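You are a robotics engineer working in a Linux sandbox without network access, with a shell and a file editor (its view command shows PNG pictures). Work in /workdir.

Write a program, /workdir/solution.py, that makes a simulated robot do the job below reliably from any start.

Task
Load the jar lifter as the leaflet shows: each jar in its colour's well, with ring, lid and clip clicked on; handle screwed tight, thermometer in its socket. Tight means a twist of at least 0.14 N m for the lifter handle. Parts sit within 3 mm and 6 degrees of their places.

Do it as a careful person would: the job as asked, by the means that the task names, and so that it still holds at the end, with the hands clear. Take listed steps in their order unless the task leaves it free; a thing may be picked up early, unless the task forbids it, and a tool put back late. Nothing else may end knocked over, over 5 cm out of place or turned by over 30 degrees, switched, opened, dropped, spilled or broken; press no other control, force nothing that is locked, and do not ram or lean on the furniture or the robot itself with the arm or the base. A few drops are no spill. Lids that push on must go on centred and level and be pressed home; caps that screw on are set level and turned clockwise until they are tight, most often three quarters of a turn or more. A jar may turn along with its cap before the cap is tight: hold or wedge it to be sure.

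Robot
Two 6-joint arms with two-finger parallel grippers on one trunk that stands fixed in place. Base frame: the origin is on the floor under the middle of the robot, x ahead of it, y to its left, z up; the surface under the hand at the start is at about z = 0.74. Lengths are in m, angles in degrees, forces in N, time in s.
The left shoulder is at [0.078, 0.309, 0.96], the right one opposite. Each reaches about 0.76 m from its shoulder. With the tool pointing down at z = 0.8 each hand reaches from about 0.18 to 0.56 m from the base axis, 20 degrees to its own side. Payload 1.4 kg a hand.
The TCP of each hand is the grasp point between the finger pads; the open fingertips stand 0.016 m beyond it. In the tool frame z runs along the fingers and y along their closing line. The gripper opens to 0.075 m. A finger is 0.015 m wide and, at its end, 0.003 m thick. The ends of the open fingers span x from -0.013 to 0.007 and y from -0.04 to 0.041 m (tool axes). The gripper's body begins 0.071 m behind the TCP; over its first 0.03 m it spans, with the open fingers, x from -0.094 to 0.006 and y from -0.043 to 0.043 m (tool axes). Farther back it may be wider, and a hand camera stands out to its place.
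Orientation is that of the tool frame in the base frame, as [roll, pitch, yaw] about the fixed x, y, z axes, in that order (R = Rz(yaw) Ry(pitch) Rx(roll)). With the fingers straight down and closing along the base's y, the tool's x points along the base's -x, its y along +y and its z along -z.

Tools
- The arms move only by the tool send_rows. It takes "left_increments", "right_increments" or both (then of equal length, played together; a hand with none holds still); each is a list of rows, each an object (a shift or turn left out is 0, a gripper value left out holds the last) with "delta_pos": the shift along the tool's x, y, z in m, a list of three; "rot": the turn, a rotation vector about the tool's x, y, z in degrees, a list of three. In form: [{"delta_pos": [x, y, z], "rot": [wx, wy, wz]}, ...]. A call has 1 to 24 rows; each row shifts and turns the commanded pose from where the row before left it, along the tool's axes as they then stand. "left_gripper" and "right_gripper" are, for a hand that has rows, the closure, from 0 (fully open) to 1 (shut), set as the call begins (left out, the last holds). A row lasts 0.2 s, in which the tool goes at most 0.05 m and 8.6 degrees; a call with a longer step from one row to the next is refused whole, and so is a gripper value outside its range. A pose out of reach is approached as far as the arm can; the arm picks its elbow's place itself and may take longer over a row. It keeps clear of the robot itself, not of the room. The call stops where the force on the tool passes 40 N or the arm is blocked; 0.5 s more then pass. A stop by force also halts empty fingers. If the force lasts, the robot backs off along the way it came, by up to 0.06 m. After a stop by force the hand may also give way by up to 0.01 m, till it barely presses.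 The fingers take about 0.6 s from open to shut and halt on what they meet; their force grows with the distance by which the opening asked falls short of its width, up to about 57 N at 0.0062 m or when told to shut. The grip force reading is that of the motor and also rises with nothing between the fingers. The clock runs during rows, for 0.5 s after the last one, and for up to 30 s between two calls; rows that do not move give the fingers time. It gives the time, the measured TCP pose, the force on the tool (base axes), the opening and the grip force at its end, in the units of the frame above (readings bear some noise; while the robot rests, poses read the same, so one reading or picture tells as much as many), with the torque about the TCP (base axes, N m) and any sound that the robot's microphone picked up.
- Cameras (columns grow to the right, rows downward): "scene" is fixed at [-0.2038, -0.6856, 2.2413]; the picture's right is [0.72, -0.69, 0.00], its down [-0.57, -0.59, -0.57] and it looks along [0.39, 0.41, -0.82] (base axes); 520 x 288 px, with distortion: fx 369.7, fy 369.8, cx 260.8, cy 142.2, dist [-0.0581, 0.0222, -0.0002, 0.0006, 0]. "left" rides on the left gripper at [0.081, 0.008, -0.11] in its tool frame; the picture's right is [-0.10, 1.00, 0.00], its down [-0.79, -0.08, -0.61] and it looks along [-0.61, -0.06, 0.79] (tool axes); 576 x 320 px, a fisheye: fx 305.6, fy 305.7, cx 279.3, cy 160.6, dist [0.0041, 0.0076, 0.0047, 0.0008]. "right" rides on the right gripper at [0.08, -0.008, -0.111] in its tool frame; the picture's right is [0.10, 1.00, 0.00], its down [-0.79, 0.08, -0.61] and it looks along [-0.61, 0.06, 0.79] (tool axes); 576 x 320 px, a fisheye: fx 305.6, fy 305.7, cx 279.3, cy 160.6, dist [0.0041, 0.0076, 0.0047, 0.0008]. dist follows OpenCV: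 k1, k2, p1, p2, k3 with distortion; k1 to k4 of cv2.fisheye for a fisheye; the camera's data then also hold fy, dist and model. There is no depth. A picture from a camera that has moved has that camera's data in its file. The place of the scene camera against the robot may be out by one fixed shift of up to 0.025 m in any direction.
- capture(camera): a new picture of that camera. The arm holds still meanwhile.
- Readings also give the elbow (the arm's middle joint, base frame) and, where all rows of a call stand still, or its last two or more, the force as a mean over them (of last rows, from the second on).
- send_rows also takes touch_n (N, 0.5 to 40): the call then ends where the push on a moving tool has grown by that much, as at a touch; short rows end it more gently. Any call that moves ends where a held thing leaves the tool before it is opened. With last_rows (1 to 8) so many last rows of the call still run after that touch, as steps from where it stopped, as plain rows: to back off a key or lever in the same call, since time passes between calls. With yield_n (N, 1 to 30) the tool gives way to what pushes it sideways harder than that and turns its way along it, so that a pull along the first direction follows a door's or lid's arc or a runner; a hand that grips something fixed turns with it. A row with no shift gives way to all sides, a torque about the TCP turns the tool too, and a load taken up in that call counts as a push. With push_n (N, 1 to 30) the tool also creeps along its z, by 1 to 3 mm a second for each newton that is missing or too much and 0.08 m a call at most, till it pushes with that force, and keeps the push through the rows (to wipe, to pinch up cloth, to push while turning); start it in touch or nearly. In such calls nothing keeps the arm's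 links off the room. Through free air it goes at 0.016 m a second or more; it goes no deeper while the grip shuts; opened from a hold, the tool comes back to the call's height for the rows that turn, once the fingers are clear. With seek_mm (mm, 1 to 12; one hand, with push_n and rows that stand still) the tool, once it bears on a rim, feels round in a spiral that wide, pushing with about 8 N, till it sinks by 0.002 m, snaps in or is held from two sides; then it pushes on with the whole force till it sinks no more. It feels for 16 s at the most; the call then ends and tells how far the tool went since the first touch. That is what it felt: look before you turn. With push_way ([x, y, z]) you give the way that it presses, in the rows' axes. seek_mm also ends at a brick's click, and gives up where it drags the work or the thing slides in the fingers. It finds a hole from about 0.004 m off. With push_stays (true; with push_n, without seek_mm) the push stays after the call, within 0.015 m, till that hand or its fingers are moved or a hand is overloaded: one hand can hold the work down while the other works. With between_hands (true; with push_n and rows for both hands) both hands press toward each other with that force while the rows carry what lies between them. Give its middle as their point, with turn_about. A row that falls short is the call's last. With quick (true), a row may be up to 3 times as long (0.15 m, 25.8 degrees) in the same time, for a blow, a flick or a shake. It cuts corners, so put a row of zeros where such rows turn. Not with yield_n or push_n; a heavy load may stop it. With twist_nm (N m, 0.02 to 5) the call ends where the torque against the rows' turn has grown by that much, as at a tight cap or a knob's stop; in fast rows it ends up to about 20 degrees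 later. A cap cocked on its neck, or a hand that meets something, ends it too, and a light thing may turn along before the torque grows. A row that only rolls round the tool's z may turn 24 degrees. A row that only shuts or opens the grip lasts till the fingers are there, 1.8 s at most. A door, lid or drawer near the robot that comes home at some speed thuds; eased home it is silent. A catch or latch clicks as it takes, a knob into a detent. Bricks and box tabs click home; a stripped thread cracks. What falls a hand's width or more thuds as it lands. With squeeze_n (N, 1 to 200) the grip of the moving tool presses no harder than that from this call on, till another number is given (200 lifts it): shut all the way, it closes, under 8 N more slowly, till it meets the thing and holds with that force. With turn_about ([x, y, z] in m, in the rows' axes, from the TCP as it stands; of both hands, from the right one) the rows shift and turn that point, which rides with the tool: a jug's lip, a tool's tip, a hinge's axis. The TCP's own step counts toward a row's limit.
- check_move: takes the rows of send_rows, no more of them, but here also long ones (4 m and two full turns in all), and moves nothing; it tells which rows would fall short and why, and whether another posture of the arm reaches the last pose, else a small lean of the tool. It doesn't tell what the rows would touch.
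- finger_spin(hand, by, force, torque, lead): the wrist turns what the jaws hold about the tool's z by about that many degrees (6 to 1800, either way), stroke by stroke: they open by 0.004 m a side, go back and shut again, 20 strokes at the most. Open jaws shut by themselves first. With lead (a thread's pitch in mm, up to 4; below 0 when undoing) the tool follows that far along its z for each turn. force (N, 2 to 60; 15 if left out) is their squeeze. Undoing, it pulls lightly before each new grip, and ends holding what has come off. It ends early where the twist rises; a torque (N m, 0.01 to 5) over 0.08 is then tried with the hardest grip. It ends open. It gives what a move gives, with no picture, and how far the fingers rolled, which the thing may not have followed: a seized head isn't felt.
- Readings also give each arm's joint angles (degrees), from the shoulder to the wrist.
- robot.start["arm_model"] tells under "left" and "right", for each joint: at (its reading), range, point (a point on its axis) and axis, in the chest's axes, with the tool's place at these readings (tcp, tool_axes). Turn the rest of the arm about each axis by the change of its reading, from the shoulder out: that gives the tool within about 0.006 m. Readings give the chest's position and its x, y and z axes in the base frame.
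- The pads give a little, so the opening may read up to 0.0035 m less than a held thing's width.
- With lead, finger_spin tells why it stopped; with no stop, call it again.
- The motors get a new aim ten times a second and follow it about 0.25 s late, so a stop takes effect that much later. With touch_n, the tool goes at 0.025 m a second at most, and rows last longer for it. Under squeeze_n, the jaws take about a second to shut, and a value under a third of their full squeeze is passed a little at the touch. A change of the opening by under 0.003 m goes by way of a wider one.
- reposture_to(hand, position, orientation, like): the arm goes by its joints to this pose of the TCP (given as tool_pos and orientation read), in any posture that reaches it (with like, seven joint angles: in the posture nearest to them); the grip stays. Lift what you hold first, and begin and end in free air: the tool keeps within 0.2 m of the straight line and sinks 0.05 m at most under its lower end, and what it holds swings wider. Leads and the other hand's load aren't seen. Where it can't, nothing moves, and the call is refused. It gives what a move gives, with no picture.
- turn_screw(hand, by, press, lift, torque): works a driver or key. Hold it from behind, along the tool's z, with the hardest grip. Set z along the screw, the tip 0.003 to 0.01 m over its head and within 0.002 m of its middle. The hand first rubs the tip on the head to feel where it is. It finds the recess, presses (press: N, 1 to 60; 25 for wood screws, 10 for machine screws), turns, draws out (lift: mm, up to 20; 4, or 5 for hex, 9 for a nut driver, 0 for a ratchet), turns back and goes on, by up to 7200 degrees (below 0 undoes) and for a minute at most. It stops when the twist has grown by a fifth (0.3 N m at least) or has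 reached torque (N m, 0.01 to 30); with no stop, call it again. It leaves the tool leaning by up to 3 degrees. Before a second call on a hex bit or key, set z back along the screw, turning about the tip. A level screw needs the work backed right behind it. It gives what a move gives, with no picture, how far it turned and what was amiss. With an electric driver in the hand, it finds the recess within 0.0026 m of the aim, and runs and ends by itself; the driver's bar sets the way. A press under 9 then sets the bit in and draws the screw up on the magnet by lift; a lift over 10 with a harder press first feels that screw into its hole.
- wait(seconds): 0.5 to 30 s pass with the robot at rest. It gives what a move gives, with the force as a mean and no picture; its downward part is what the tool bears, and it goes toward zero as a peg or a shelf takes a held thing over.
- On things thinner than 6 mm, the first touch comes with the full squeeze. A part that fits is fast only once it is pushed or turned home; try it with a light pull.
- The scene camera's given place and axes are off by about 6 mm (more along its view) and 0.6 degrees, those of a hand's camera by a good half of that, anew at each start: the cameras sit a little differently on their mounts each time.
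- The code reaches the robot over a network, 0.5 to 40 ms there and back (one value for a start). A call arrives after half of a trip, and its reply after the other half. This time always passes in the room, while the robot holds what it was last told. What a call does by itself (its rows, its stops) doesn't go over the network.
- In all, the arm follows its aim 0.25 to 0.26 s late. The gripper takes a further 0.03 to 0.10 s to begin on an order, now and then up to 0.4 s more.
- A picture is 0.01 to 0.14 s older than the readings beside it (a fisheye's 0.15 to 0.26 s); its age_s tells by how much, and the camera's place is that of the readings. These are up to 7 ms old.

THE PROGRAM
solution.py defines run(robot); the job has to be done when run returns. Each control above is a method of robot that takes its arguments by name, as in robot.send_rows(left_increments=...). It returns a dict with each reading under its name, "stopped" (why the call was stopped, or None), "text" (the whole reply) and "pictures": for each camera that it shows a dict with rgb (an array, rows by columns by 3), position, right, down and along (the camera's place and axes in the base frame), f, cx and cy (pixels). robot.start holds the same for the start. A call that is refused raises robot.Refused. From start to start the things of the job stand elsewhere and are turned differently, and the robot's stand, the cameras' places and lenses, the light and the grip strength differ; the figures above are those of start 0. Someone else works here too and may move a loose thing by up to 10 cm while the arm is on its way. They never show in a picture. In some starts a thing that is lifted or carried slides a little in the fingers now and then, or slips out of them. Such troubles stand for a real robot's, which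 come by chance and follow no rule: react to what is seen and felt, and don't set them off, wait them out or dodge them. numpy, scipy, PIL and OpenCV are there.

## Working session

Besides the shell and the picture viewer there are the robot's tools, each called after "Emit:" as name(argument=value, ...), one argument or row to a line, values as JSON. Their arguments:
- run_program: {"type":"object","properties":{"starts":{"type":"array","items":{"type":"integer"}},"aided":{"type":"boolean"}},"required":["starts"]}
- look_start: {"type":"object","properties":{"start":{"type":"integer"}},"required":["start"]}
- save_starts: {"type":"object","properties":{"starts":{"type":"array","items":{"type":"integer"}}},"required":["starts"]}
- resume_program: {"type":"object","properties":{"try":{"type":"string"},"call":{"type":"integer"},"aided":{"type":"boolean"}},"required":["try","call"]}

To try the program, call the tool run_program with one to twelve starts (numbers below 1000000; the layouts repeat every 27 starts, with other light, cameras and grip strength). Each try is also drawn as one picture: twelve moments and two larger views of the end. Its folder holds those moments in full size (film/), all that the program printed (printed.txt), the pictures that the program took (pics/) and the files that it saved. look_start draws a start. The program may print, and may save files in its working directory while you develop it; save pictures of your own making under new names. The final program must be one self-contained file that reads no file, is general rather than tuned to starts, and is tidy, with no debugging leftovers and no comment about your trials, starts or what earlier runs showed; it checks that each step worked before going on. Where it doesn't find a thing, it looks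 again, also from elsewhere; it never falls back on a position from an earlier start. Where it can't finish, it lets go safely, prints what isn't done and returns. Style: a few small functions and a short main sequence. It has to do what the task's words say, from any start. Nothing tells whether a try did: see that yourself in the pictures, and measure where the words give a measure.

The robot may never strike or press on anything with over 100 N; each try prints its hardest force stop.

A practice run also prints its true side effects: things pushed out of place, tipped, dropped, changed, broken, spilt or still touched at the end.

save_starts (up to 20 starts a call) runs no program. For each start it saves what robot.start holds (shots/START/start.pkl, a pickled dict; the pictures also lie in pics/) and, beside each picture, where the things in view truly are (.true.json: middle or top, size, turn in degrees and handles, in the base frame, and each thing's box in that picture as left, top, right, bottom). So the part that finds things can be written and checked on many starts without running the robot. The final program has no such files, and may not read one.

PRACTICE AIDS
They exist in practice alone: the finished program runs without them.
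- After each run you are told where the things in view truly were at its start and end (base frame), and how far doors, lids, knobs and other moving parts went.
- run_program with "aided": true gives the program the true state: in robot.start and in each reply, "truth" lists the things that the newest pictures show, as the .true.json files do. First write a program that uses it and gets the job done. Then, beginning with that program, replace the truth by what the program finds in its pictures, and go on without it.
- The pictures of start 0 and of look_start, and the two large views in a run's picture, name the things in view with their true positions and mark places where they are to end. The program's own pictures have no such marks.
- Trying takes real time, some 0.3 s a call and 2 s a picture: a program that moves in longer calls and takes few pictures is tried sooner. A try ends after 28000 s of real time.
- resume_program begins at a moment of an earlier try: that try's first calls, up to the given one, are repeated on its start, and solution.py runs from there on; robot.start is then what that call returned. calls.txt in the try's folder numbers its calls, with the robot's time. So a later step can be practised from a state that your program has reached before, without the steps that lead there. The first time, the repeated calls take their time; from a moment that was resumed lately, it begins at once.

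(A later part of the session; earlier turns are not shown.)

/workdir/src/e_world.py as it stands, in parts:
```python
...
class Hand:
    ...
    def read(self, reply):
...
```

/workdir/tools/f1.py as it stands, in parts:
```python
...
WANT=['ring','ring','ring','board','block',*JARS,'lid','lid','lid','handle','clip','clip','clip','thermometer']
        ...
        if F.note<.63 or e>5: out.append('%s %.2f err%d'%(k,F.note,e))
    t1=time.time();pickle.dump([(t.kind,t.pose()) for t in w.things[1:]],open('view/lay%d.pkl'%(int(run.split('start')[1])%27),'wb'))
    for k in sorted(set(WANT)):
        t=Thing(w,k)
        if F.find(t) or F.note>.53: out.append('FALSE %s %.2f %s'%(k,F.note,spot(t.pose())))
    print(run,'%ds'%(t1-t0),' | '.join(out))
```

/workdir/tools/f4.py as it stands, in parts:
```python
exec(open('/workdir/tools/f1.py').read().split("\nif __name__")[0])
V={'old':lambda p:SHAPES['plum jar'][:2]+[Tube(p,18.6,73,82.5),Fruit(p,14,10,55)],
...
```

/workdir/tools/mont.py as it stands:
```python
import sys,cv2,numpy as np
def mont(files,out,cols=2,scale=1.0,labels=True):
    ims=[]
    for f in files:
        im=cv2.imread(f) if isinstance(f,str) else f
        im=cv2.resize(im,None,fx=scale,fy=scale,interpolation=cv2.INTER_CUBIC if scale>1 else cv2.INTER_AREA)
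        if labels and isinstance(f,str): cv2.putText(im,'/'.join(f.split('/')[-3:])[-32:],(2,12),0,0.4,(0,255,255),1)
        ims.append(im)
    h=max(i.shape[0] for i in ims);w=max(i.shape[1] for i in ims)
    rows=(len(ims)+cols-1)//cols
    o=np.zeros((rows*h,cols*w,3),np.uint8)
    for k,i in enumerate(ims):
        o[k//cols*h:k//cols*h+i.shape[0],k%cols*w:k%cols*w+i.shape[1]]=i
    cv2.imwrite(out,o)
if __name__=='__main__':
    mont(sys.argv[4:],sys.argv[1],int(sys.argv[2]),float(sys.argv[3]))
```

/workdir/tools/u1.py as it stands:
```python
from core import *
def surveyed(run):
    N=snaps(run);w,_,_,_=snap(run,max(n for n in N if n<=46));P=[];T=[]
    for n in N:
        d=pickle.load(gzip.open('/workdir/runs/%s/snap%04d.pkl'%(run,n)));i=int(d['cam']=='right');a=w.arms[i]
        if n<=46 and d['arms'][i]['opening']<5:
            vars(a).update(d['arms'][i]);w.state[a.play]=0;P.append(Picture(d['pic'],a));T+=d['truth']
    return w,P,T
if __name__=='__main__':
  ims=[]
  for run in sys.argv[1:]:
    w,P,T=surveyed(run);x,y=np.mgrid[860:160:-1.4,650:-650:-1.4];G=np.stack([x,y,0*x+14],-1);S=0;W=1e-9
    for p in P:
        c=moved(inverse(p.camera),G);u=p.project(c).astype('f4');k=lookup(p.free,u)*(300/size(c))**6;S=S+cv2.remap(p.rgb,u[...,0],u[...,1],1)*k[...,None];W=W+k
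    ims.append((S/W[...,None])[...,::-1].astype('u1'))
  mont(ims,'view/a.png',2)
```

View /workdir/start0/pics/000_scene.png

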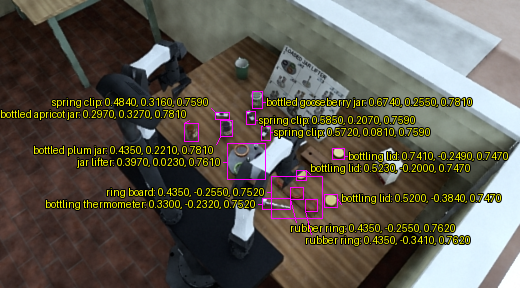

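Emit:
run_program(
  starts=[1,3,5,13,24,21],
  aided=true,
)

```text
start 1: the program ran to its end; ended at 255 s after 93 calls; force stops 0; side effects: lifter meter is still touched; picture: runs/018_start1/film.png
truly, at the start (base frame, m): jar lifter middle [0.556, -0.007, 0.761], turned -89.0 degrees; bottled plum jar middle [0.508, 0.175, 0.781], turned -108.0 degrees; rubber ring middle [0.424, -0.17, 0.762], turned -89.0 degrees; bottling lid middle [0.215, -0.184, 0.747], turned 131.0 degrees; bottled apricot jar middle [0.395, 0.272, 0.781], turned 90.0 degrees; rubber ring middle [0.425, -0.256, 0.762], turned -89.0 degrees; bottling lid middle [0.34, -0.013, 0.747], turned -89.0 degrees; bottled gooseberry jar middle [0.51, 0.362, 0.781], turned 163.0 degrees; rubber ring middle [0.426, -0.342, 0.762], turned -89.0 degrees; bottling lid middle [0.611, -0.355, 0.747], turned -54.0 degrees; bottling thermometer middle [0.519, -0.181, 0.752], turned 33.0 degrees; spring clip middle [0.503, 0.263, 0.759], turned 14.0 degrees; spring clip middle [0.359, 0.105, 0.759], turned 137.0 degrees; spring clip middle [0.61, 0.221, 0.759], turned 117.0 degrees; lifter handle middle [0.67, 0.145, 0.752], turned 165.0 degrees; ring board middle [0.425, -0.256, 0.752], turned -89.0 degrees
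truly, at the end (base frame, m): jar lifter middle [0.556, -0.007, 0.761], turned -89.0 degrees; bottled plum jar middle [0.508, 0.175, 0.781], turned -108.0 degrees; rubber ring middle [0.424, -0.17, 0.762], turned -89.0 degrees; bottling lid middle [0.215, -0.184, 0.747], turned 131.0 degrees; bottled apricot jar middle [0.395, 0.272, 0.781], turned 90.0 degrees; rubber ring middle [0.425, -0.256, 0.762], turned -89.0 degrees; bottling lid middle [0.34, -0.013, 0.747], turned -89.0 degrees; bottled gooseberry jar middle [0.51, 0.362, 0.781], turned 163.0 degrees; rubber ring middle [0.426, -0.342, 0.762], turned -89.0 degrees; bottling lid middle [0.611, -0.355, 0.747], turned -54.0 degrees; bottling thermometer middle [0.475, -0.009, 0.852], turned 64.0 degrees; spring clip middle [0.503, 0.263, 0.759], turned 14.0 degrees; spring clip middle [0.359, 0.105, 0.759], turned 137.0 degrees; spring clip middle [0.61, 0.221, 0.759], turned 117.0 degrees; lifter handle middle [0.67, 0.145, 0.752], turned 165.0 degrees; drilled block middle [0.625, -0.2, 0.759], turned -90.0 degrees
solution.py:1130: RuntimeWarning: invalid value encountered in multiply
  there = {key: efforts(*key, pose, 0 * cost + key[1].carrying, [part]).min(0) for key, cost in from_table.items()}
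Setback('the left arm was stopped: out of reach')

start 3: the program ran to its end; ended at 689 s after 262 calls; force stops 0; side effects: none; picture: runs/018_start3/film.png
truly, at the start (base frame, m): jar lifter middle [0.548, -0.045, 0.761], turned -92.0 degrees; bottled plum jar middle [0.366, 0.407, 0.781], turned -46.0 degrees; rubber ring middle [0.35, -0.184, 0.762], turned -92.0 degrees; bottling lid middle [0.373, -0.01, 0.747], turned -89.0 degrees; bottled apricot jar middle [0.338, 0.079, 0.781], turned -104.0 degrees; rubber ring middle [0.348, -0.27, 0.762], turned -92.0 degrees; bottling lid middle [0.448, -0.482, 0.747], turned -46.0 degrees; bottled gooseberry jar middle [0.573, 0.139, 0.781], turned -165.0 degrees; rubber ring middle [0.346, -0.356, 0.762], turned -92.0 degrees; bottling lid middle [0.628, -0.396, 0.747], turned 58.0 degrees; bottling thermometer middle [0.338, -0.508, 0.752], turned -86.0 degrees; spring clip middle [0.586, 0.212, 0.759], turned -5.0 degrees; spring clip middle [0.5, 0.272, 0.759], turned -161.0 degrees; spring clip middle [0.347, 0.21, 0.759], turned 3.0 degrees; lifter handle middle [0.662, -0.276, 0.752], turned 145.0 degrees; ring board middle [0.348, -0.27, 0.752], turned -92.0 degrees
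truly, at the end (base frame, m): jar lifter middle [0.548, -0.045, 0.761], turned -92.0 degrees; bottled plum jar middle [0.366, 0.407, 0.781], turned -46.0 degrees; rubber ring middle [0.35, -0.184, 0.762], turned -92.0 degrees; bottling lid middle [0.373, -0.01, 0.747], turned -89.0 degrees; bottled apricot jar middle [0.338, 0.079, 0.781], turned -104.0 degrees; rubber ring middle [0.348, -0.27, 0.762], turned -92.0 degrees; bottling lid middle [0.448, -0.482, 0.747], turned -46.0 degrees; bottled gooseberry jar middle [0.573, 0.139, 0.781], turned -165.0 degrees; rubber ring middle [0.346, -0.356, 0.762], turned -92.0 degrees; bottling lid middle [0.628, -0.396, 0.747], turned 58.0 degrees; bottling thermometer middle [0.338, -0.508, 0.752], turned -86.0 degrees; spring clip middle [0.586, 0.212, 0.759], turned -5.0 degrees; spring clip middle [0.5, 0.272, 0.759], turned -161.0 degrees; spring clip middle [0.347, 0.21, 0.759], turned 3.0 degrees; lifter handle middle [0.662, -0.276, 0.752], turned 145.0 degrees; ring board middle [0.348, -0.27, 0.752], turned -92.0 degrees
solution.py:1130: RuntimeWarning: invalid value encountered in multiply
  there = {key: efforts(*key, pose, 0 * cost + key[1].carrying, [part]).min(0) for key, cost in from_table.items()}

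start 5: the program ran to its end; ended at 309 s after 126 calls; force stops 0; side effects: none; picture: runs/018_start5/film.png
truly, at the start (base frame, m): jar lifter middle [0.392, 0.064, 0.761], turned -96.0 degrees; bottled plum jar middle [0.633, 0.412, 0.781], turned -59.0 degrees; rubber ring middle [0.489, -0.125, 0.762], turned -88.0 degrees; bottling lid middle [0.603, -0.115, 0.747], turned 164.0 degrees; bottled apricot jar middle [0.611, -0.008, 0.781], turned -71.0 degrees; rubber ring middle [0.493, -0.211, 0.762], turned -88.0 degrees; bottling lid middle [0.57, 0.146, 0.747], turned -59.0 degrees; bottled gooseberry jar middle [0.489, 0.373, 0.781], turned 90.0 degrees; rubber ring middle [0.497, -0.297, 0.762], turned -88.0 degrees; bottling lid middle [0.529, -0.398, 0.747], turned 121.0 degrees; bottling thermometer middle [0.381, -0.168, 0.752], turned -27.0 degrees; spring clip middle [0.446, 0.242, 0.759], turned 22.0 degrees; spring clip middle [0.686, 0.149, 0.759], turned 140.0 degrees; spring clip middle [0.539, 0.251, 0.759], turned -114.0 degrees; lifter handle middle [0.777, -0.047, 0.752], turned -122.0 degrees; ring board middle [0.493, -0.211, 0.752], turned -88.0 degrees
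truly, at the end (base frame, m): jar lifter middle [0.392, 0.064, 0.761], turned -96.0 degrees; bottled plum jar middle [0.633, 0.412, 0.781], turned -59.0 degrees; rubber ring middle [0.489, -0.125, 0.762], turned -88.0 degrees; bottling lid middle [0.603, -0.115, 0.747], turned 164.0 degrees; bottled apricot jar middle [0.611, -0.008, 0.781], turned -71.0 degrees; rubber ring middle [0.493, -0.211, 0.762], turned -88.0 degrees; bottling lid middle [0.57, 0.146, 0.747], turned -59.0 degrees; bottled gooseberry jar middle [0.489, 0.373, 0.781], turned 90.0 degrees; rubber ring middle [0.497, -0.297, 0.762], turned -88.0 degrees; bottling lid middle [0.529, -0.398, 0.747], turned 121.0 degrees; bottling thermometer middle [0.315, 0.073, 0.815], turned -179.0 degrees; spring clip middle [0.446, 0.242, 0.759], turned 22.0 degrees; spring clip middle [0.686, 0.149, 0.759], turned 140.0 degrees; spring clip middle [0.539, 0.251, 0.759], turned -114.0 degrees; lifter handle middle [0.777, -0.047, 0.752], turned -122.0 degrees

start 13: the program ran to its end; ended at 238 s after 86 calls; force stops 0; side effects: lifter handle is still touched; picture: runs/018_start13/film.png
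truly, at the start (base frame, m): jar lifter middle [0.456, -0.039, 0.761], turned -92.0 degrees; bottled plum jar middle [0.61, 0.195, 0.781], turned 177.0 degrees; rubber ring middle [0.344, -0.225, 0.762], turned -92.0 degrees; bottling lid middle [0.747, -0.317, 0.747], turned -73.0 degrees; bottled apricot jar middle [0.662, 0.097, 0.781], turned -154.0 degrees; rubber ring middle [0.34, -0.311, 0.762], turned -92.0 degrees; bottling lid middle [0.608, -0.028, 0.747], turned -16.0 degrees; bottled gooseberry jar middle [0.294, 0.194, 0.781], turned 169.0 degrees; rubber ring middle [0.337, -0.397, 0.762], turned -92.0 degrees; bottling lid middle [0.576, -0.387, 0.747], turned 162.0 degrees; bottling thermometer middle [0.55, -0.26, 0.752], turned -61.0 degrees; spring clip middle [0.439, 0.156, 0.759], turned -143.0 degrees; spring clip middle [0.521, 0.205, 0.759], turned -109.0 degrees; spring clip middle [0.464, 0.362, 0.759], turned 166.0 degrees; lifter handle middle [0.562, -0.18, 0.752], turned -42.0 degrees; ring board middle [0.34, -0.311, 0.752], turned -92.0 degrees
truly, at the end (base frame, m): jar lifter middle [0.456, -0.039, 0.761], turned -92.0 degrees; bottled plum jar middle [0.61, 0.195, 0.781], turned 177.0 degrees; rubber ring middle [0.344, -0.225, 0.762], turned -92.0 degrees; bottling lid middle [0.747, -0.317, 0.747], turned -73.0 degrees; bottled apricot jar middle [0.662, 0.097, 0.781], turned -154.0 degrees; rubber ring middle [0.34, -0.311, 0.762], turned -92.0 degrees; bottling lid middle [0.608, -0.028, 0.747], turned -16.0 degrees; bottled gooseberry jar middle [0.294, 0.194, 0.781], turned 169.0 degrees; rubber ring middle [0.337, -0.397, 0.762], turned -92.0 degrees; bottling lid middle [0.576, -0.387, 0.747], turned 162.0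 degrees; bottling thermometer middle [0.55, -0.26, 0.752], turned -61.0 degrees; spring clip middle [0.439, 0.156, 0.759], turned -143.0 degrees; spring clip middle [0.521, 0.205, 0.759], turned -109.0 degrees; spring clip middle [0.464, 0.362, 0.759], turned 166.0 degrees; lifter handle middle [0.454, -0.033, 0.858], turned 21.0 degrees; leaflet middle [0.844, 0.028, 0.873], turned -83.0 degrees
Setback('the left arm was stopped: out of reach')

start 24: the program ran to its end; ended at 325 s after 134 calls; force stops 0; side effects: none; picture: runs/018_start24/film.png
truly, at the start (base frame, m): jar lifter middle [0.457, -0.011, 0.761], turned 93.0 degrees; bottled plum jar middle [0.306, 0.146, 0.781], turned -112.0 degrees; rubber ring middle [0.444, -0.223, 0.762], turned -88.0 degrees; bottling lid middle [0.458, -0.504, 0.747], turned 101.0 degrees; bottled apricot jar middle [0.429, 0.195, 0.781], turned 112.0 degrees; rubber ring middle [0.447, -0.309, 0.762], turned -88.0 degrees; bottling lid middle [0.269, -0.383, 0.747], turned 142.0 degrees; bottled gooseberry jar middle [0.571, 0.256, 0.781], turned -2.0 degrees; rubber ring middle [0.451, -0.395, 0.762], turned -88.0 degrees; bottling lid middle [0.577, -0.376, 0.747], turned -64.0 degrees; bottling thermometer middle [0.64, -0.14, 0.752], turned -143.0 degrees; spring clip middle [0.599, 0.126, 0.759], turned 165.0 degrees; spring clip middle [0.465, 0.403, 0.759], turned -107.0 degrees; spring clip middle [0.459, 0.307, 0.759], turned -26.0 degrees; lifter handle middle [0.711, -0.309, 0.752], turned -18.0 degrees; ring board middle [0.447, -0.309, 0.752], turned -88.0 degrees
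truly, at the end (base frame, m): jar lifter middle [0.457, -0.011, 0.761], turned 93.0 degrees; bottled plum jar middle [0.306, 0.146, 0.781], turned -112.0 degrees; rubber ring middle [0.444, -0.223, 0.762], turned -88.0 degrees; bottling lid middle [0.458, -0.504, 0.747], turned 101.0 degrees; bottled apricot jar middle [0.429, 0.195, 0.781], turned 112.0 degrees; rubber ring middle [0.447, -0.309, 0.762], turned -88.0 degrees; bottling lid middle [0.269, -0.383, 0.747], turned 142.0 degrees; bottled gooseberry jar middle [0.571, 0.256, 0.781], turned -2.0 degrees; rubber ring middle [0.451, -0.395, 0.762], turned -88.0 degrees; bottling lid middle [0.577, -0.376, 0.747], turned -64.0 degrees; bottling thermometer middle [0.534, -0.007, 0.815], turned 123.0 degrees; spring clip middle [0.599, 0.126, 0.759], turned 165.0 degrees; spring clip middle [0.465, 0.403, 0.759], turned -107.0 degrees; spring clip middle [0.459, 0.307, 0.759], turned -26.0 degrees; lifter handle middle [0.711, -0.309, 0.752], turned -18.0 degrees; ring board middle [0.447, -0.309, 0.752], turned -88.0 degrees
solution.py:1130: RuntimeWarning: invalid value encountered in multiply
  there = {key: efforts(*key, pose, 0 * cost + key[1].carrying, [part]).min(0) for key, cost in from_table.items()}

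start 21: the program ran to its end; ended at 169 s after 65 calls; force stops 0; side effects: none; picture: runs/018_start21/film.png
truly, at the start (base frame, m): jar lifter middle [0.452, 0.002, 0.761], turned -88.0 degrees; bottled plum jar middle [0.24, 0.059, 0.781], turned -40.0 degrees; rubber ring middle [0.404, -0.166, 0.762], turned -90.0 degrees; bottling lid middle [0.777, -0.258, 0.747], turned -12.0 degrees; bottled apricot jar middle [0.216, 0.242, 0.781], turned -13.0 degrees; rubber ring middle [0.404, -0.252, 0.762], turned -90.0 degrees; bottling lid middle [0.648, -0.055, 0.747], turned -130.0 degrees; bottled gooseberry jar middle [0.578, 0.178, 0.781], turned -83.0 degrees; rubber ring middle [0.404, -0.338, 0.762], turned -90.0 degrees; bottling lid middle [0.495, -0.468, 0.747], turned -72.0 degrees; bottling thermometer middle [0.604, -0.33, 0.752], turned 57.0 degrees; spring clip middle [0.612, 0.067, 0.759], turned 128.0 degrees; spring clip middle [0.374, 0.458, 0.759], turned 148.0 degrees; spring clip middle [0.505, 0.315, 0.759], turned -146.0 degrees; lifter handle middle [0.549, -0.164, 0.752], turned 177.0 degrees; ring board middle [0.404, -0.252, 0.752], turned -90.0 degrees
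truly, at the end (base frame, m): jar lifter middle [0.452, 0.002, 0.761], turned -88.0 degrees; bottled plum jar middle [0.24, 0.059, 0.781], turned -40.0 degrees; rubber ring middle [0.404, -0.166, 0.762], turned -90.0 degrees; bottling lid middle [0.777, -0.258, 0.747], turned -12.0 degrees; rubber ring middle [0.404, -0.252, 0.762], turned -90.0 degrees; bottling lid middle [0.648, -0.055, 0.747], turned -130.0 degrees; bottled gooseberry jar middle [0.578, 0.178, 0.781], turned -83.0 degrees; rubber ring middle [0.404, -0.338, 0.762], turned -90.0 degrees; bottling lid middle [0.495, -0.468, 0.747], turned -72.0 degrees; bottling thermometer middle [0.604, -0.33, 0.752], turned 57.0 degrees; spring clip middle [0.612, 0.067, 0.759], turned 128.0 degrees; spring clip middle [0.374, 0.458, 0.759], turned 148.0 degrees; spring clip middle [0.505, 0.315, 0.759], turned -146.0 degrees; lifter handle middle [0.549, -0.164, 0.752], turned 177.0 degrees; ring board middle [0.404, -0.252, 0.752], turned -90.0 degrees
solution.py:1130: RuntimeWarning: invalid value encountered in multiply
  there = {key: efforts(*key, pose, 0 * cost + key[1].carrying, [part]).min(0) for key, cost in from_table.items()}
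```

```bash
cd /workdir && for n in 1 3 5 13 24 21; do cp runs/018_start$n/lay.pkl view/lay$n.pkl; echo == $n; grep -v "^\[[0-9]*\] *see\|find" runs/018_start$n/log.txt | cut -c1-150 | tail -n 28 | head -60; done
```

```text
== 1
[67] > halfway thermometer 
[67] < halfway (inf None None)
[67] > pick thermometer <R w38 lean-70 c4.0>
[86] > observe L [469.6 -7.4 42.0] (lifter thermometer)
[90]  !! None ['the left forearm leant on something, up to 7 N']
[92]  !! None ['the left forearm leant on something, up to 6 N']
[93]  !! None ['left hand out of reach, approached as far as the arm can: row 4 (row 4: the arm would meet the other arm; short by 0.019 m and 0.0 deg
[93] SETBACK observe the left arm was stopped: out of reach
[93] ile "solution.py", line 1217, in run
 try: main(Spy(robot))
 ~~~~^^^^^^^^^^^^
 File "solution.py", line 1249, in main
 observe(o,spot(S(E)),T)
 ~~~~~~~^^^^^^^^^^^^^^^^
 File "solution.py", line 1167, in g
 try: r=f(*a,**k)
  ~^^^^^^^^
 File "solution.py", line 1069, in observe
 arm.travel(tools[n])
 ~~~~~~~~~~^^^^^^^^^^
 File "solution.py", line 776, in travel
 self.follow(path[-max(1, len(path) - 1):], opening=opening)
 ~~~~~~~~~~~^^^^^^^^^^^^^^^^^^^^^^^^^^^^^^^^^^^^^^^^^^^^^^^^
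 File "solution.py", line 700, in follow
 raise Setback(f"the {self.side} arm was stopped: {self.halted}")
<run_path>.Setback: the left arm was stopped: out of reach

[93] cpu 110.69
== 3
[0] > calibrate 
[41] > survey 
[67] direct <L w32 lean-126 cinf>
[67] > halfway handle 
[67] < halfway (inf None None)
[67] direct <R w38 lean42 c1.4>
[67] > pick thermometer <R w38 lean42 c1.4>
[72] > survey 
[99] direct <R w38 lean42 c1.6>
[99] > pick thermometer <R w38 lean42 c1.6>
[104] > survey 
[132] direct <R w38 lean42 c1.6>
[132] > pick thermometer <R w38 lean42 c1.6>
[137] > survey 
[165] direct <R w38 lean42 c1.4>
[165] > pick thermometer <R w38 lean42 c1.4>
[170] > survey 
[198] direct <R w38 lean42 c1.3>
[198] > pick thermometer <R w38 lean42 c1.3>
[203] > survey 
[229] direct <R w38 lean42 c1.4>
[229] > pick thermometer <R w38 lean42 c1.4>
[234] > survey 
[262] cpu 180.20
== 5
[0] > calibrate 
[39] > survey 
[65] direct <L w32 lean-126 cinf>
[65] > halfway handle 
[65] < halfway (inf None None)
[65] direct <R w38 lean42 c1.3>
[65] > pick thermometer <R w38 lean42 c1.3>
[86] > observe L [311.8 72.6 42.0] (lifter thermometer)
[102] HOVER 6 [2.8 2.4 22.8 -0.4 -2.8 4.1]
[110] HOVER 6 [1.4 1.5 22.4 -0.4 -1.8 2.9]
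[111] DOWN [0.0 0.0] [-1.4 -0.8 12.5 -1.3 -1.0 2.9] [-0.8 -0.7 0.1] [1.0 1.0 1.0]
[112] DOWN seen [-1.3 -0.6 12.7 -1.2 -1.0 3.0]
[113] DOWN 6 [-1.2 -0.5 4.8 -0.1 0.3 0.1] [-0.5 0.4 0.4] [5.0 1.0 -1.0]
[114] DOWN 0 [-0.6 -0.5 -0.9 -0.0 0.3 -0.0] [0.5 -0.0 0.1] [-2.0 3.0 2.0]
[115] DOWN -6 [-0.7 -0.3 -6.1 -0.1 0.2 0.0] [0.1 -0.1 0.1] [0.0 8.0 1.0]
[116] DOWN -12 [-0.9 -0.3 -11.7 -0.1 0.2 0.0] [0.4 -0.7 0.1] [-3.0 3.0 -4.0]
[117] DOWN -18 [-0.5 0.6 -12.9 0.0 0.1 0.2] [-0.7 -1.1 4.2] [-16.0 13.0 0.0]
[121] RELEASED [-1.3 1.2 -14.8 0.3 0.4 0.3]
[126] cpu 47.63
== 13
[0] > calibrate 
[39] > survey 
[67] direct <R w32 lean-42 c2.0>
[67] > pick handle <R w32 lean-42 c2.0>
[82] > observe L [439.1 -38.9 35.2] (lifter handle)
[86]  !! None ['left hand out of reach, approached as far as the arm can: row 13 (row 13: the arm would meet the other arm; short by 0.003 m and 0.0 d
[86] SETBACK observe the left arm was stopped: out of reach
[86] ile "solution.py", line 1217, in run
 try: main(Spy(robot))
 ~~~~^^^^^^^^^^^^
 File "solution.py", line 1249, in main
 observe(o,spot(S(E)),T)
 ~~~~~~~^^^^^^^^^^^^^^^^
 File "solution.py", line 1167, in g
 try: r=f(*a,**k)
  ~^^^^^^^^
 File "solution.py", line 1069, in observe
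 arm.travel(tools[n])
 ~~~~~~~~~~^^^^^^^^^^
 File "solution.py", line 776, in travel
 self.follow(path[-max(1, len(path) - 1):], opening=opening)
 ~~~~~~~~~~~^^^^^^^^^^^^^^^^^^^^^^^^^^^^^^^^^^^^^^^^^^^^^^^^
 File "solution.py", line 700, in follow
 raise Setback(f"the {self.side} arm was stopped: {self.halted}")
<run_path>.Setback: the left arm was stopped: out of reach

[86] cpu 43.59
== 24
[0] > calibrate 
[40] > survey 
[68] direct <L w32 lean-126 cinf>
[68] > halfway handle 
[68] < halfway (inf None None)
[68] direct <R w38 lean63 c2.4>
[68] > halfway thermometer 
[68] < halfway (inf None None)
[68] > pick thermometer <R w38 lean63 c2.4>
[83] > observe L [525.9 -14.9 42.0] (lifter thermometer)
[100] HOVER 6 [1.6 0.6 21.1 1.4 -0.2 -1.7]
[108] HOVER 6 [1.6 0.6 21.5 1.3 -0.2 -1.6]
[112] HOVER 2 [1.2 -0.1 22.0 -0.0 -0.7 -0.6]
[117] HOVER 3 [1.3 0.7 22.1 0.3 -0.7 -0.6]
[118] DOWN [0.0 0.0] [-0.7 -1.0 12.9 -0.0 0.0 -0.7] [0.1 0.2 0.5] [1.0 4.0 1.0]
[119] DOWN seen [-0.8 -0.7 12.9 -0.0 0.1 -0.7]
[120] DOWN 6 [-0.6 0.5 6.9 -0.0 -0.2 -0.4] [0.2 0.7 0.5] [-4.0 5.0 2.0]
[121] DOWN 0 [-0.8 0.4 0.7 0.0 0.0 -0.1] [-0.1 0.1 0.4] [3.0 1.0 2.0]
[122] DOWN -6 [-0.9 0.5 -4.9 0.2 -0.1 -0.2] [-0.3 0.1 0.1] [1.0 4.0 -1.0]
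[123] DOWN -12 [-0.8 0.5 -10.9 0.2 0.0 -0.1] [-0.4 0.4 0.6] [3.0 5.0 -2.0]
[124] DOWN -18 [-0.1 0.9 -13.0 0.2 -0.1 -0.2] [-2.3 -0.5 2.8] [-8.0 22.0 -3.0]
[128] RELEASED [2.5 0.3 -13.4 0.2 -0.2 -0.3]
[134] cpu 100.11
== 21
[0] > calibrate 
[41] > survey 
[65] direct <L w32 lean-126 cinf>
[65] > halfway handle 
[65] < halfway (inf None None)
[65] direct <L w38 lean-140 cinf>
[65] > halfway thermometer 
[65] < halfway (inf None None)
[65] cpu 147.19
```

```bash
cd /workdir && cat tools/plotlay.py tools/lay.py; python3 -c "
from PIL import Image
print(Image.open('view/lay_a.png').size, Image.open('view/lay_b.png').size)"; sed -n '/\[67\] > pick/,/\[72\] > survey/p' runs/018_start3/log.txt | cut -c1-170
```

```text
import sys; sys.path.insert(0,'tools')
from lay import things
from mont import mont
import cv2,numpy as np
ims=[]
S=380
def P(x,y): return (int(250-y*S),int(370-x*S))
for s in range(27):
    im=np.full((370,500,3),255,np.uint8)
    for sy in (0.3,-0.3):
        cv2.circle(im,P(0.06,sy),4,(0,0,0),-1); cv2.circle(im,P(0.06,sy),int(0.48*S),(200,200,200),1)
    for t in things(s):
        x,y,z=t['centre'];n=t['name'];a=np.radians(t['yaw']);d=np.array([np.cos(a),np.sin(a)])
        if n=='jar lifter': cv2.circle(im,P(x,y),int(.1*S),(120,120,120),2); cv2.line(im,P(x,y),P(x+.1*d[0],y+.1*d[1]),(0,0,0),1)
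        elif 'jar' in n: cv2.circle(im,P(x,y),int(.028*S),(130,0,100) if 'plum' in n else (0,140,255) if 'apri' in n else (0,180,0),-1)
        elif 'lid' in n: cv2.circle(im,P(x,y),int(.026*S),(0,220,220),-1)
        elif 'rubber' in n: cv2.circle(im,P(x,y),int(.026*S),(0,0,255),2)
        elif 'clip' in n: cv2.line(im,P(x-.032*d[0],y-.032*d[1]),P(x+.032*d[0],y+.032*d[1]),(255,0,0),5)
        elif 'therm' in n or 'handle' in n:
            d=np.array([d[1],-d[0]])
            L=t['size'][2]/2;c=(0,0,0) if 'handle' in n else (255,0,255)
            cv2.line(im,P(x-L*d[0],y-L*d[1]),P(x+L*d[0],y+L*d[1]),c,2); cv2.circle(im,P(x+L*d[0],y+L*d[1]),5,c,-1)
            cv2.putText(im,str(t['tilt']),P(x,y),0,0.4,c,1)
    cv2.putText(im,str(s),(5,20),0,0.7,(0,0,0),2); cv2.rectangle(im,(0,0),(499,369),(0,0,0),1)
    ims.append(im)
mont(ims[:16],'view/a.png',4,1.0);mont(ims[16:],'view/b.png',4,1.0)
import json,numpy as np
def things(s):
    out=[]
    for c in ['scene','left','right']:
        for t in json.load(open(f'/workdir/shots/{s}/pics/000_{c}.true.json'))['things']:
            if not any(o['name']==t['name'] and np.allclose(o['centre'],t['centre']) for o in out): out.append(t)
    return out
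if __name__=='__main__':
    import collections
    for s in range(40):
        T=things(s)
        print(s,len(T),[(t['centre'],t['yaw']) for t in T if t['name']=='jar lifter'],[(t['centre'],t['yaw']) for t in T if t['name']=='ring board'])
    sz=collections.defaultdict(set)
    for s in range(40):
        for t in things(s): sz[t['name']].add((tuple(t['size']),t['tilt'],tuple(t['foot_top_z']),tuple(k for k in t if k not in 'name centre size yaw tilt foot_top_z box'.split())))
    for k,v in sz.items(): print(k,v)
(2000, 1480) (2000, 1110)
[67] > pick thermometer <R w38 lean42 c1.4>
[68] SETBACK pick the right arm finds no free way
[72] > survey 
```

View /workdir/view/lay_a.png

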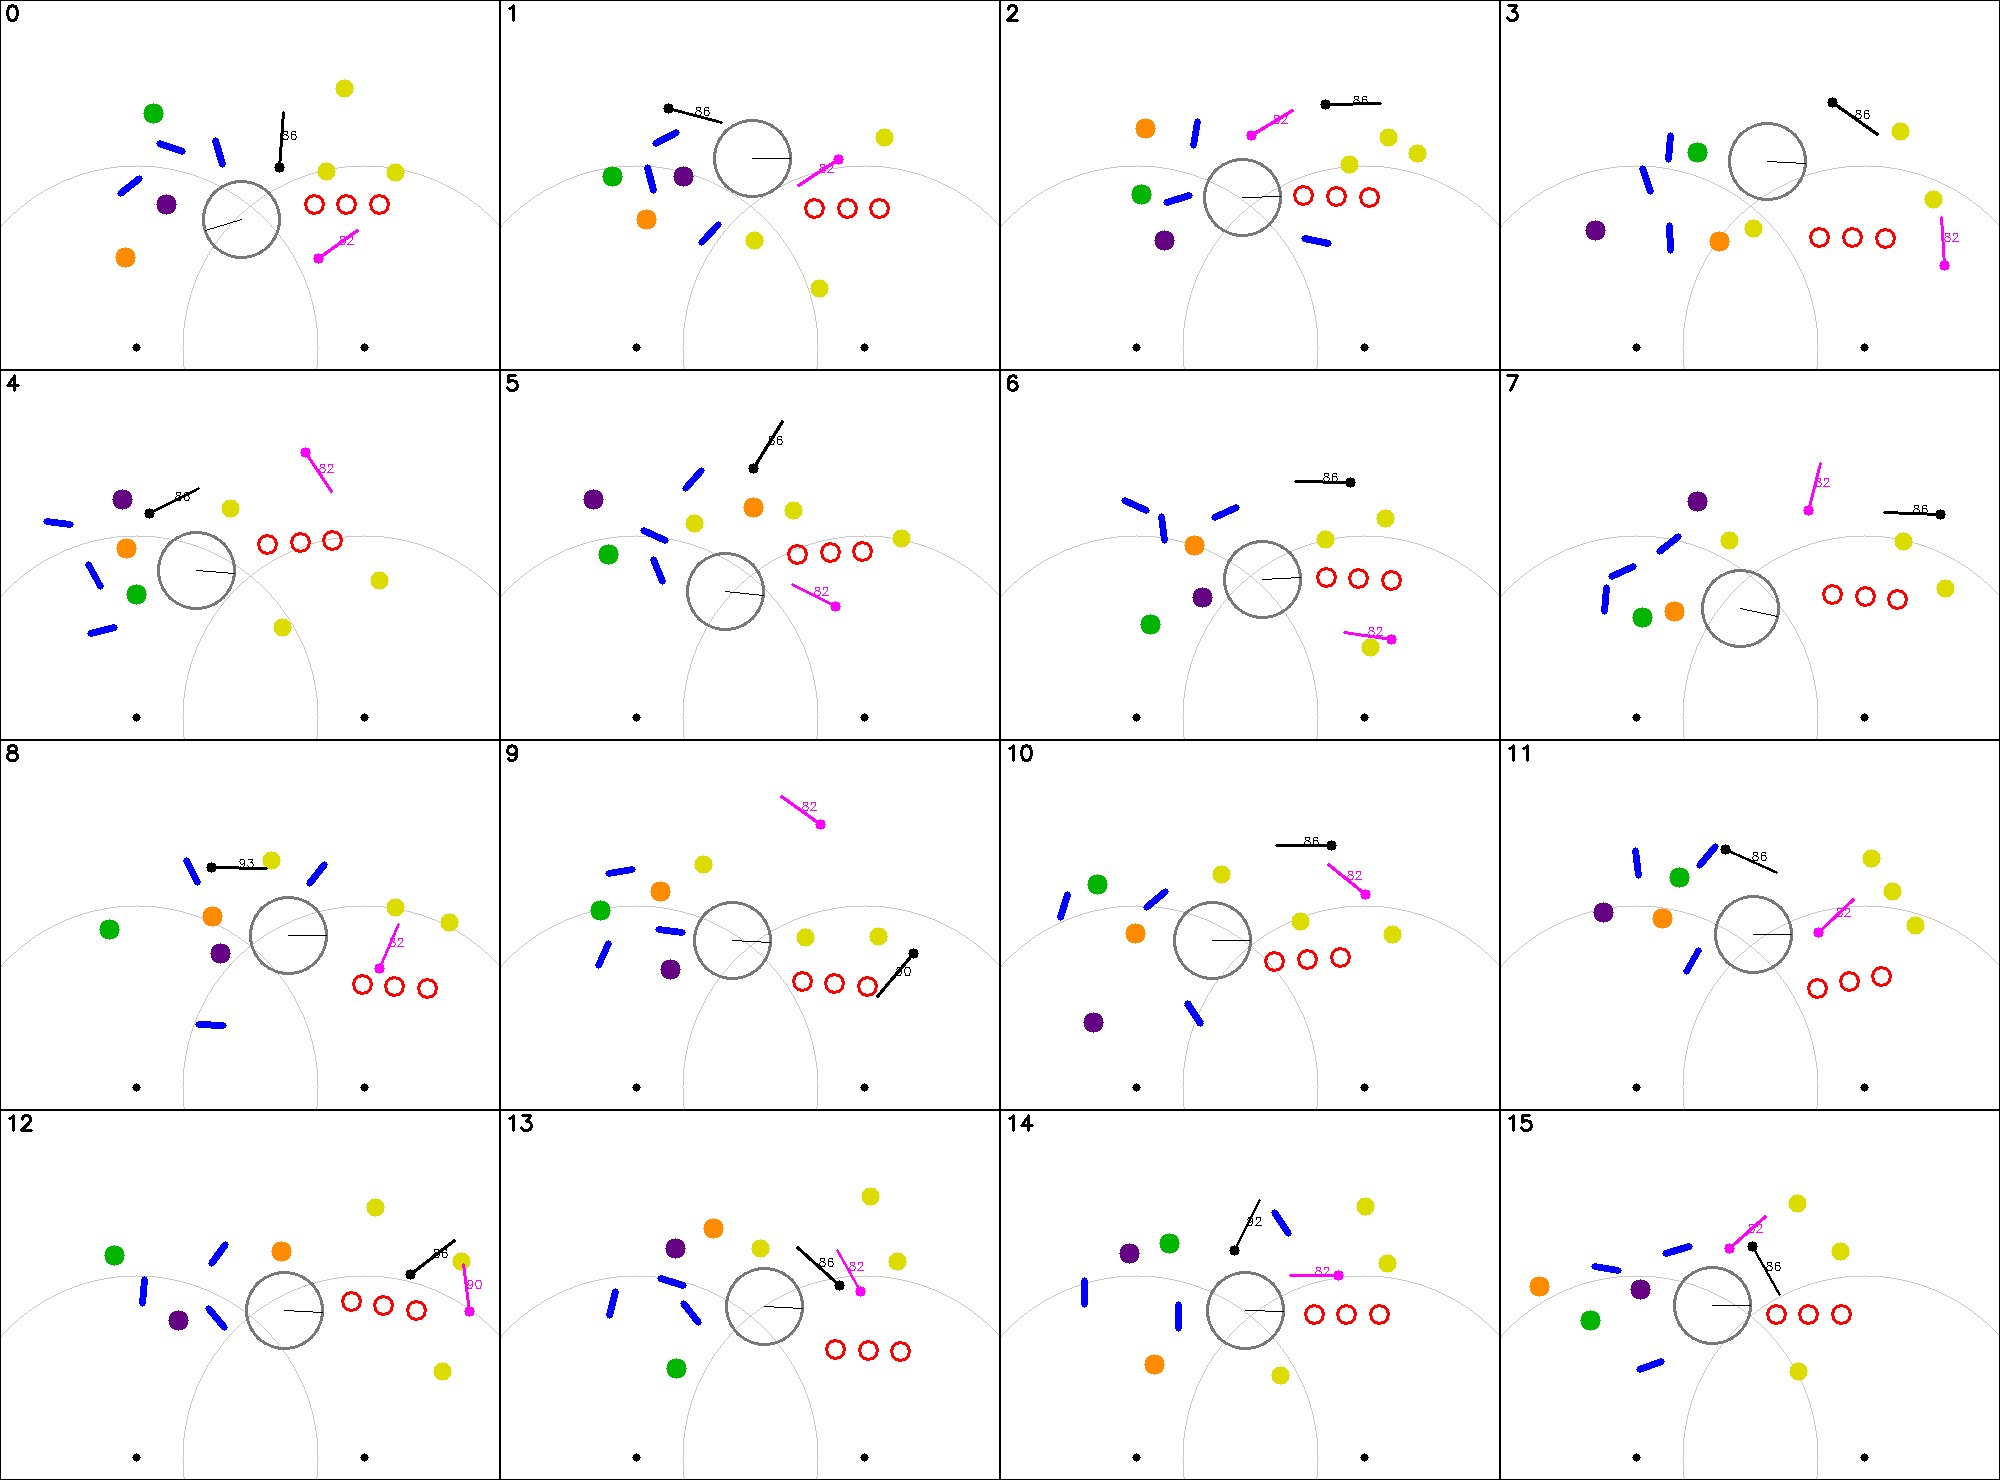

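View /workdir/view/lay_b.png

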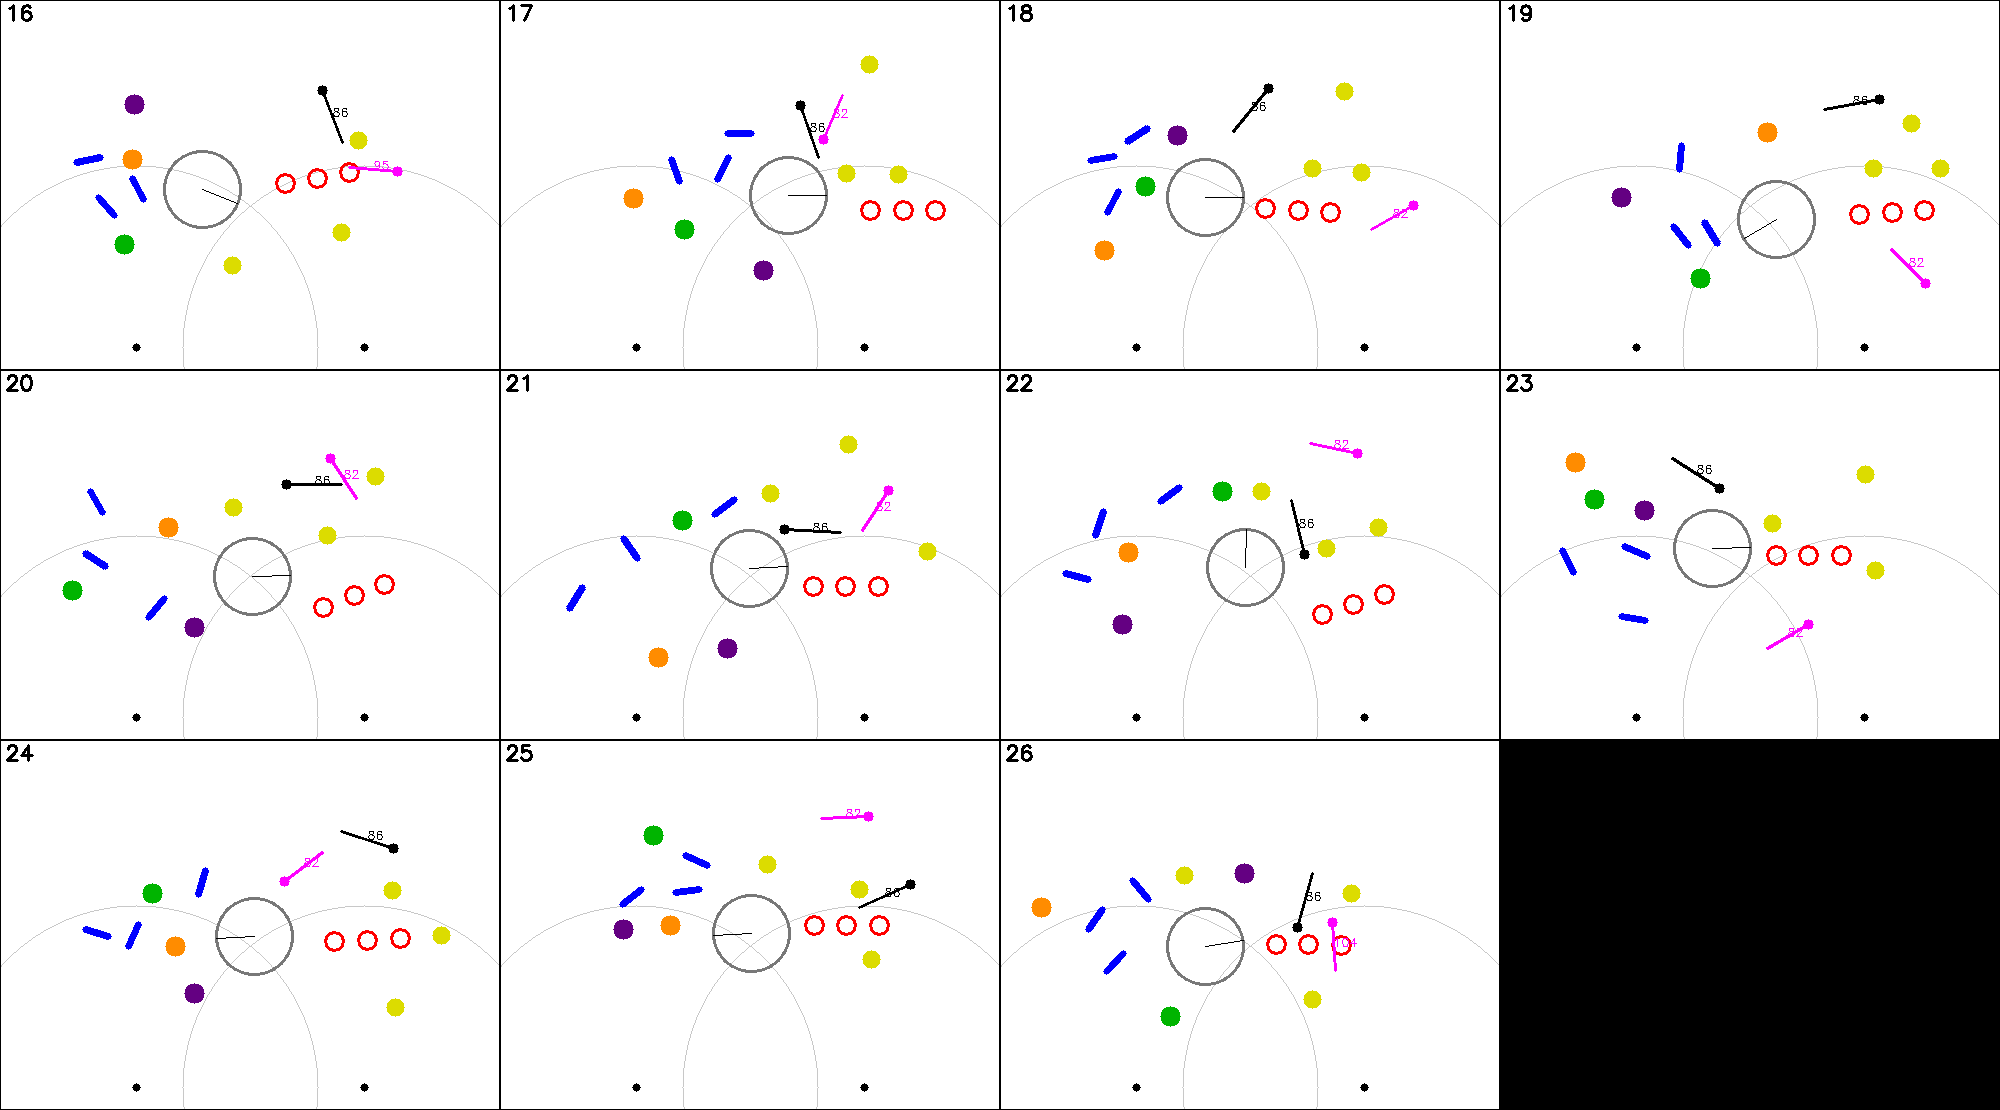

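```bash
cd /workdir && sed -i 's/for t in w.things\[1:\]\],open/for t in w.things if t.kind in STOCK],open/' tools/f1.py && python3 - <<'E'
import re
s=open('tools/f1.py').read()
s=s[:s.index("    for k in sorted(set(WANT)):")]+"    print(run,'%ds'%(t1-t0),' | '.join(out))\n"
open('tools/f1.py','w').write(s)
E
cat tools/par.sh; (tools/par.sh tools/f1.py 014_start19 014_start2 014_start7 015_start9 016_start27 016_start31 016_start39 016_start41 016_start42 016_start43 016_start44 016_start49 016_start53 > /tmp/f1.txt 2>&1 &) ; ls runs/018_start1/film; ls runs/017_start25/*.pkl | tail -3
```

```text
#!/bin/bash
# par.sh script args... : run script once per arg, two at a time, output in order
s=$1;shift;d=$(mktemp -d);printf '%s\n' "$@" | xargs -P2 -I{} sh -c "python3 $s {} > $d/{} 2>&1";for a in "$@";do cat $d/$a;done;rm -r $d
00_0s.png
01_12s.png
02_38s.png
03_56s.png
04_68s.png
05_94s.png
06_112s.png
07_138s.png
08_155s.png
09_200s.png
10_238s.png
11_255s.png
runs/017_start25/snap0062.pkl
runs/017_start25/snap0064.pkl
runs/017_start25/snap0066.pkl
```

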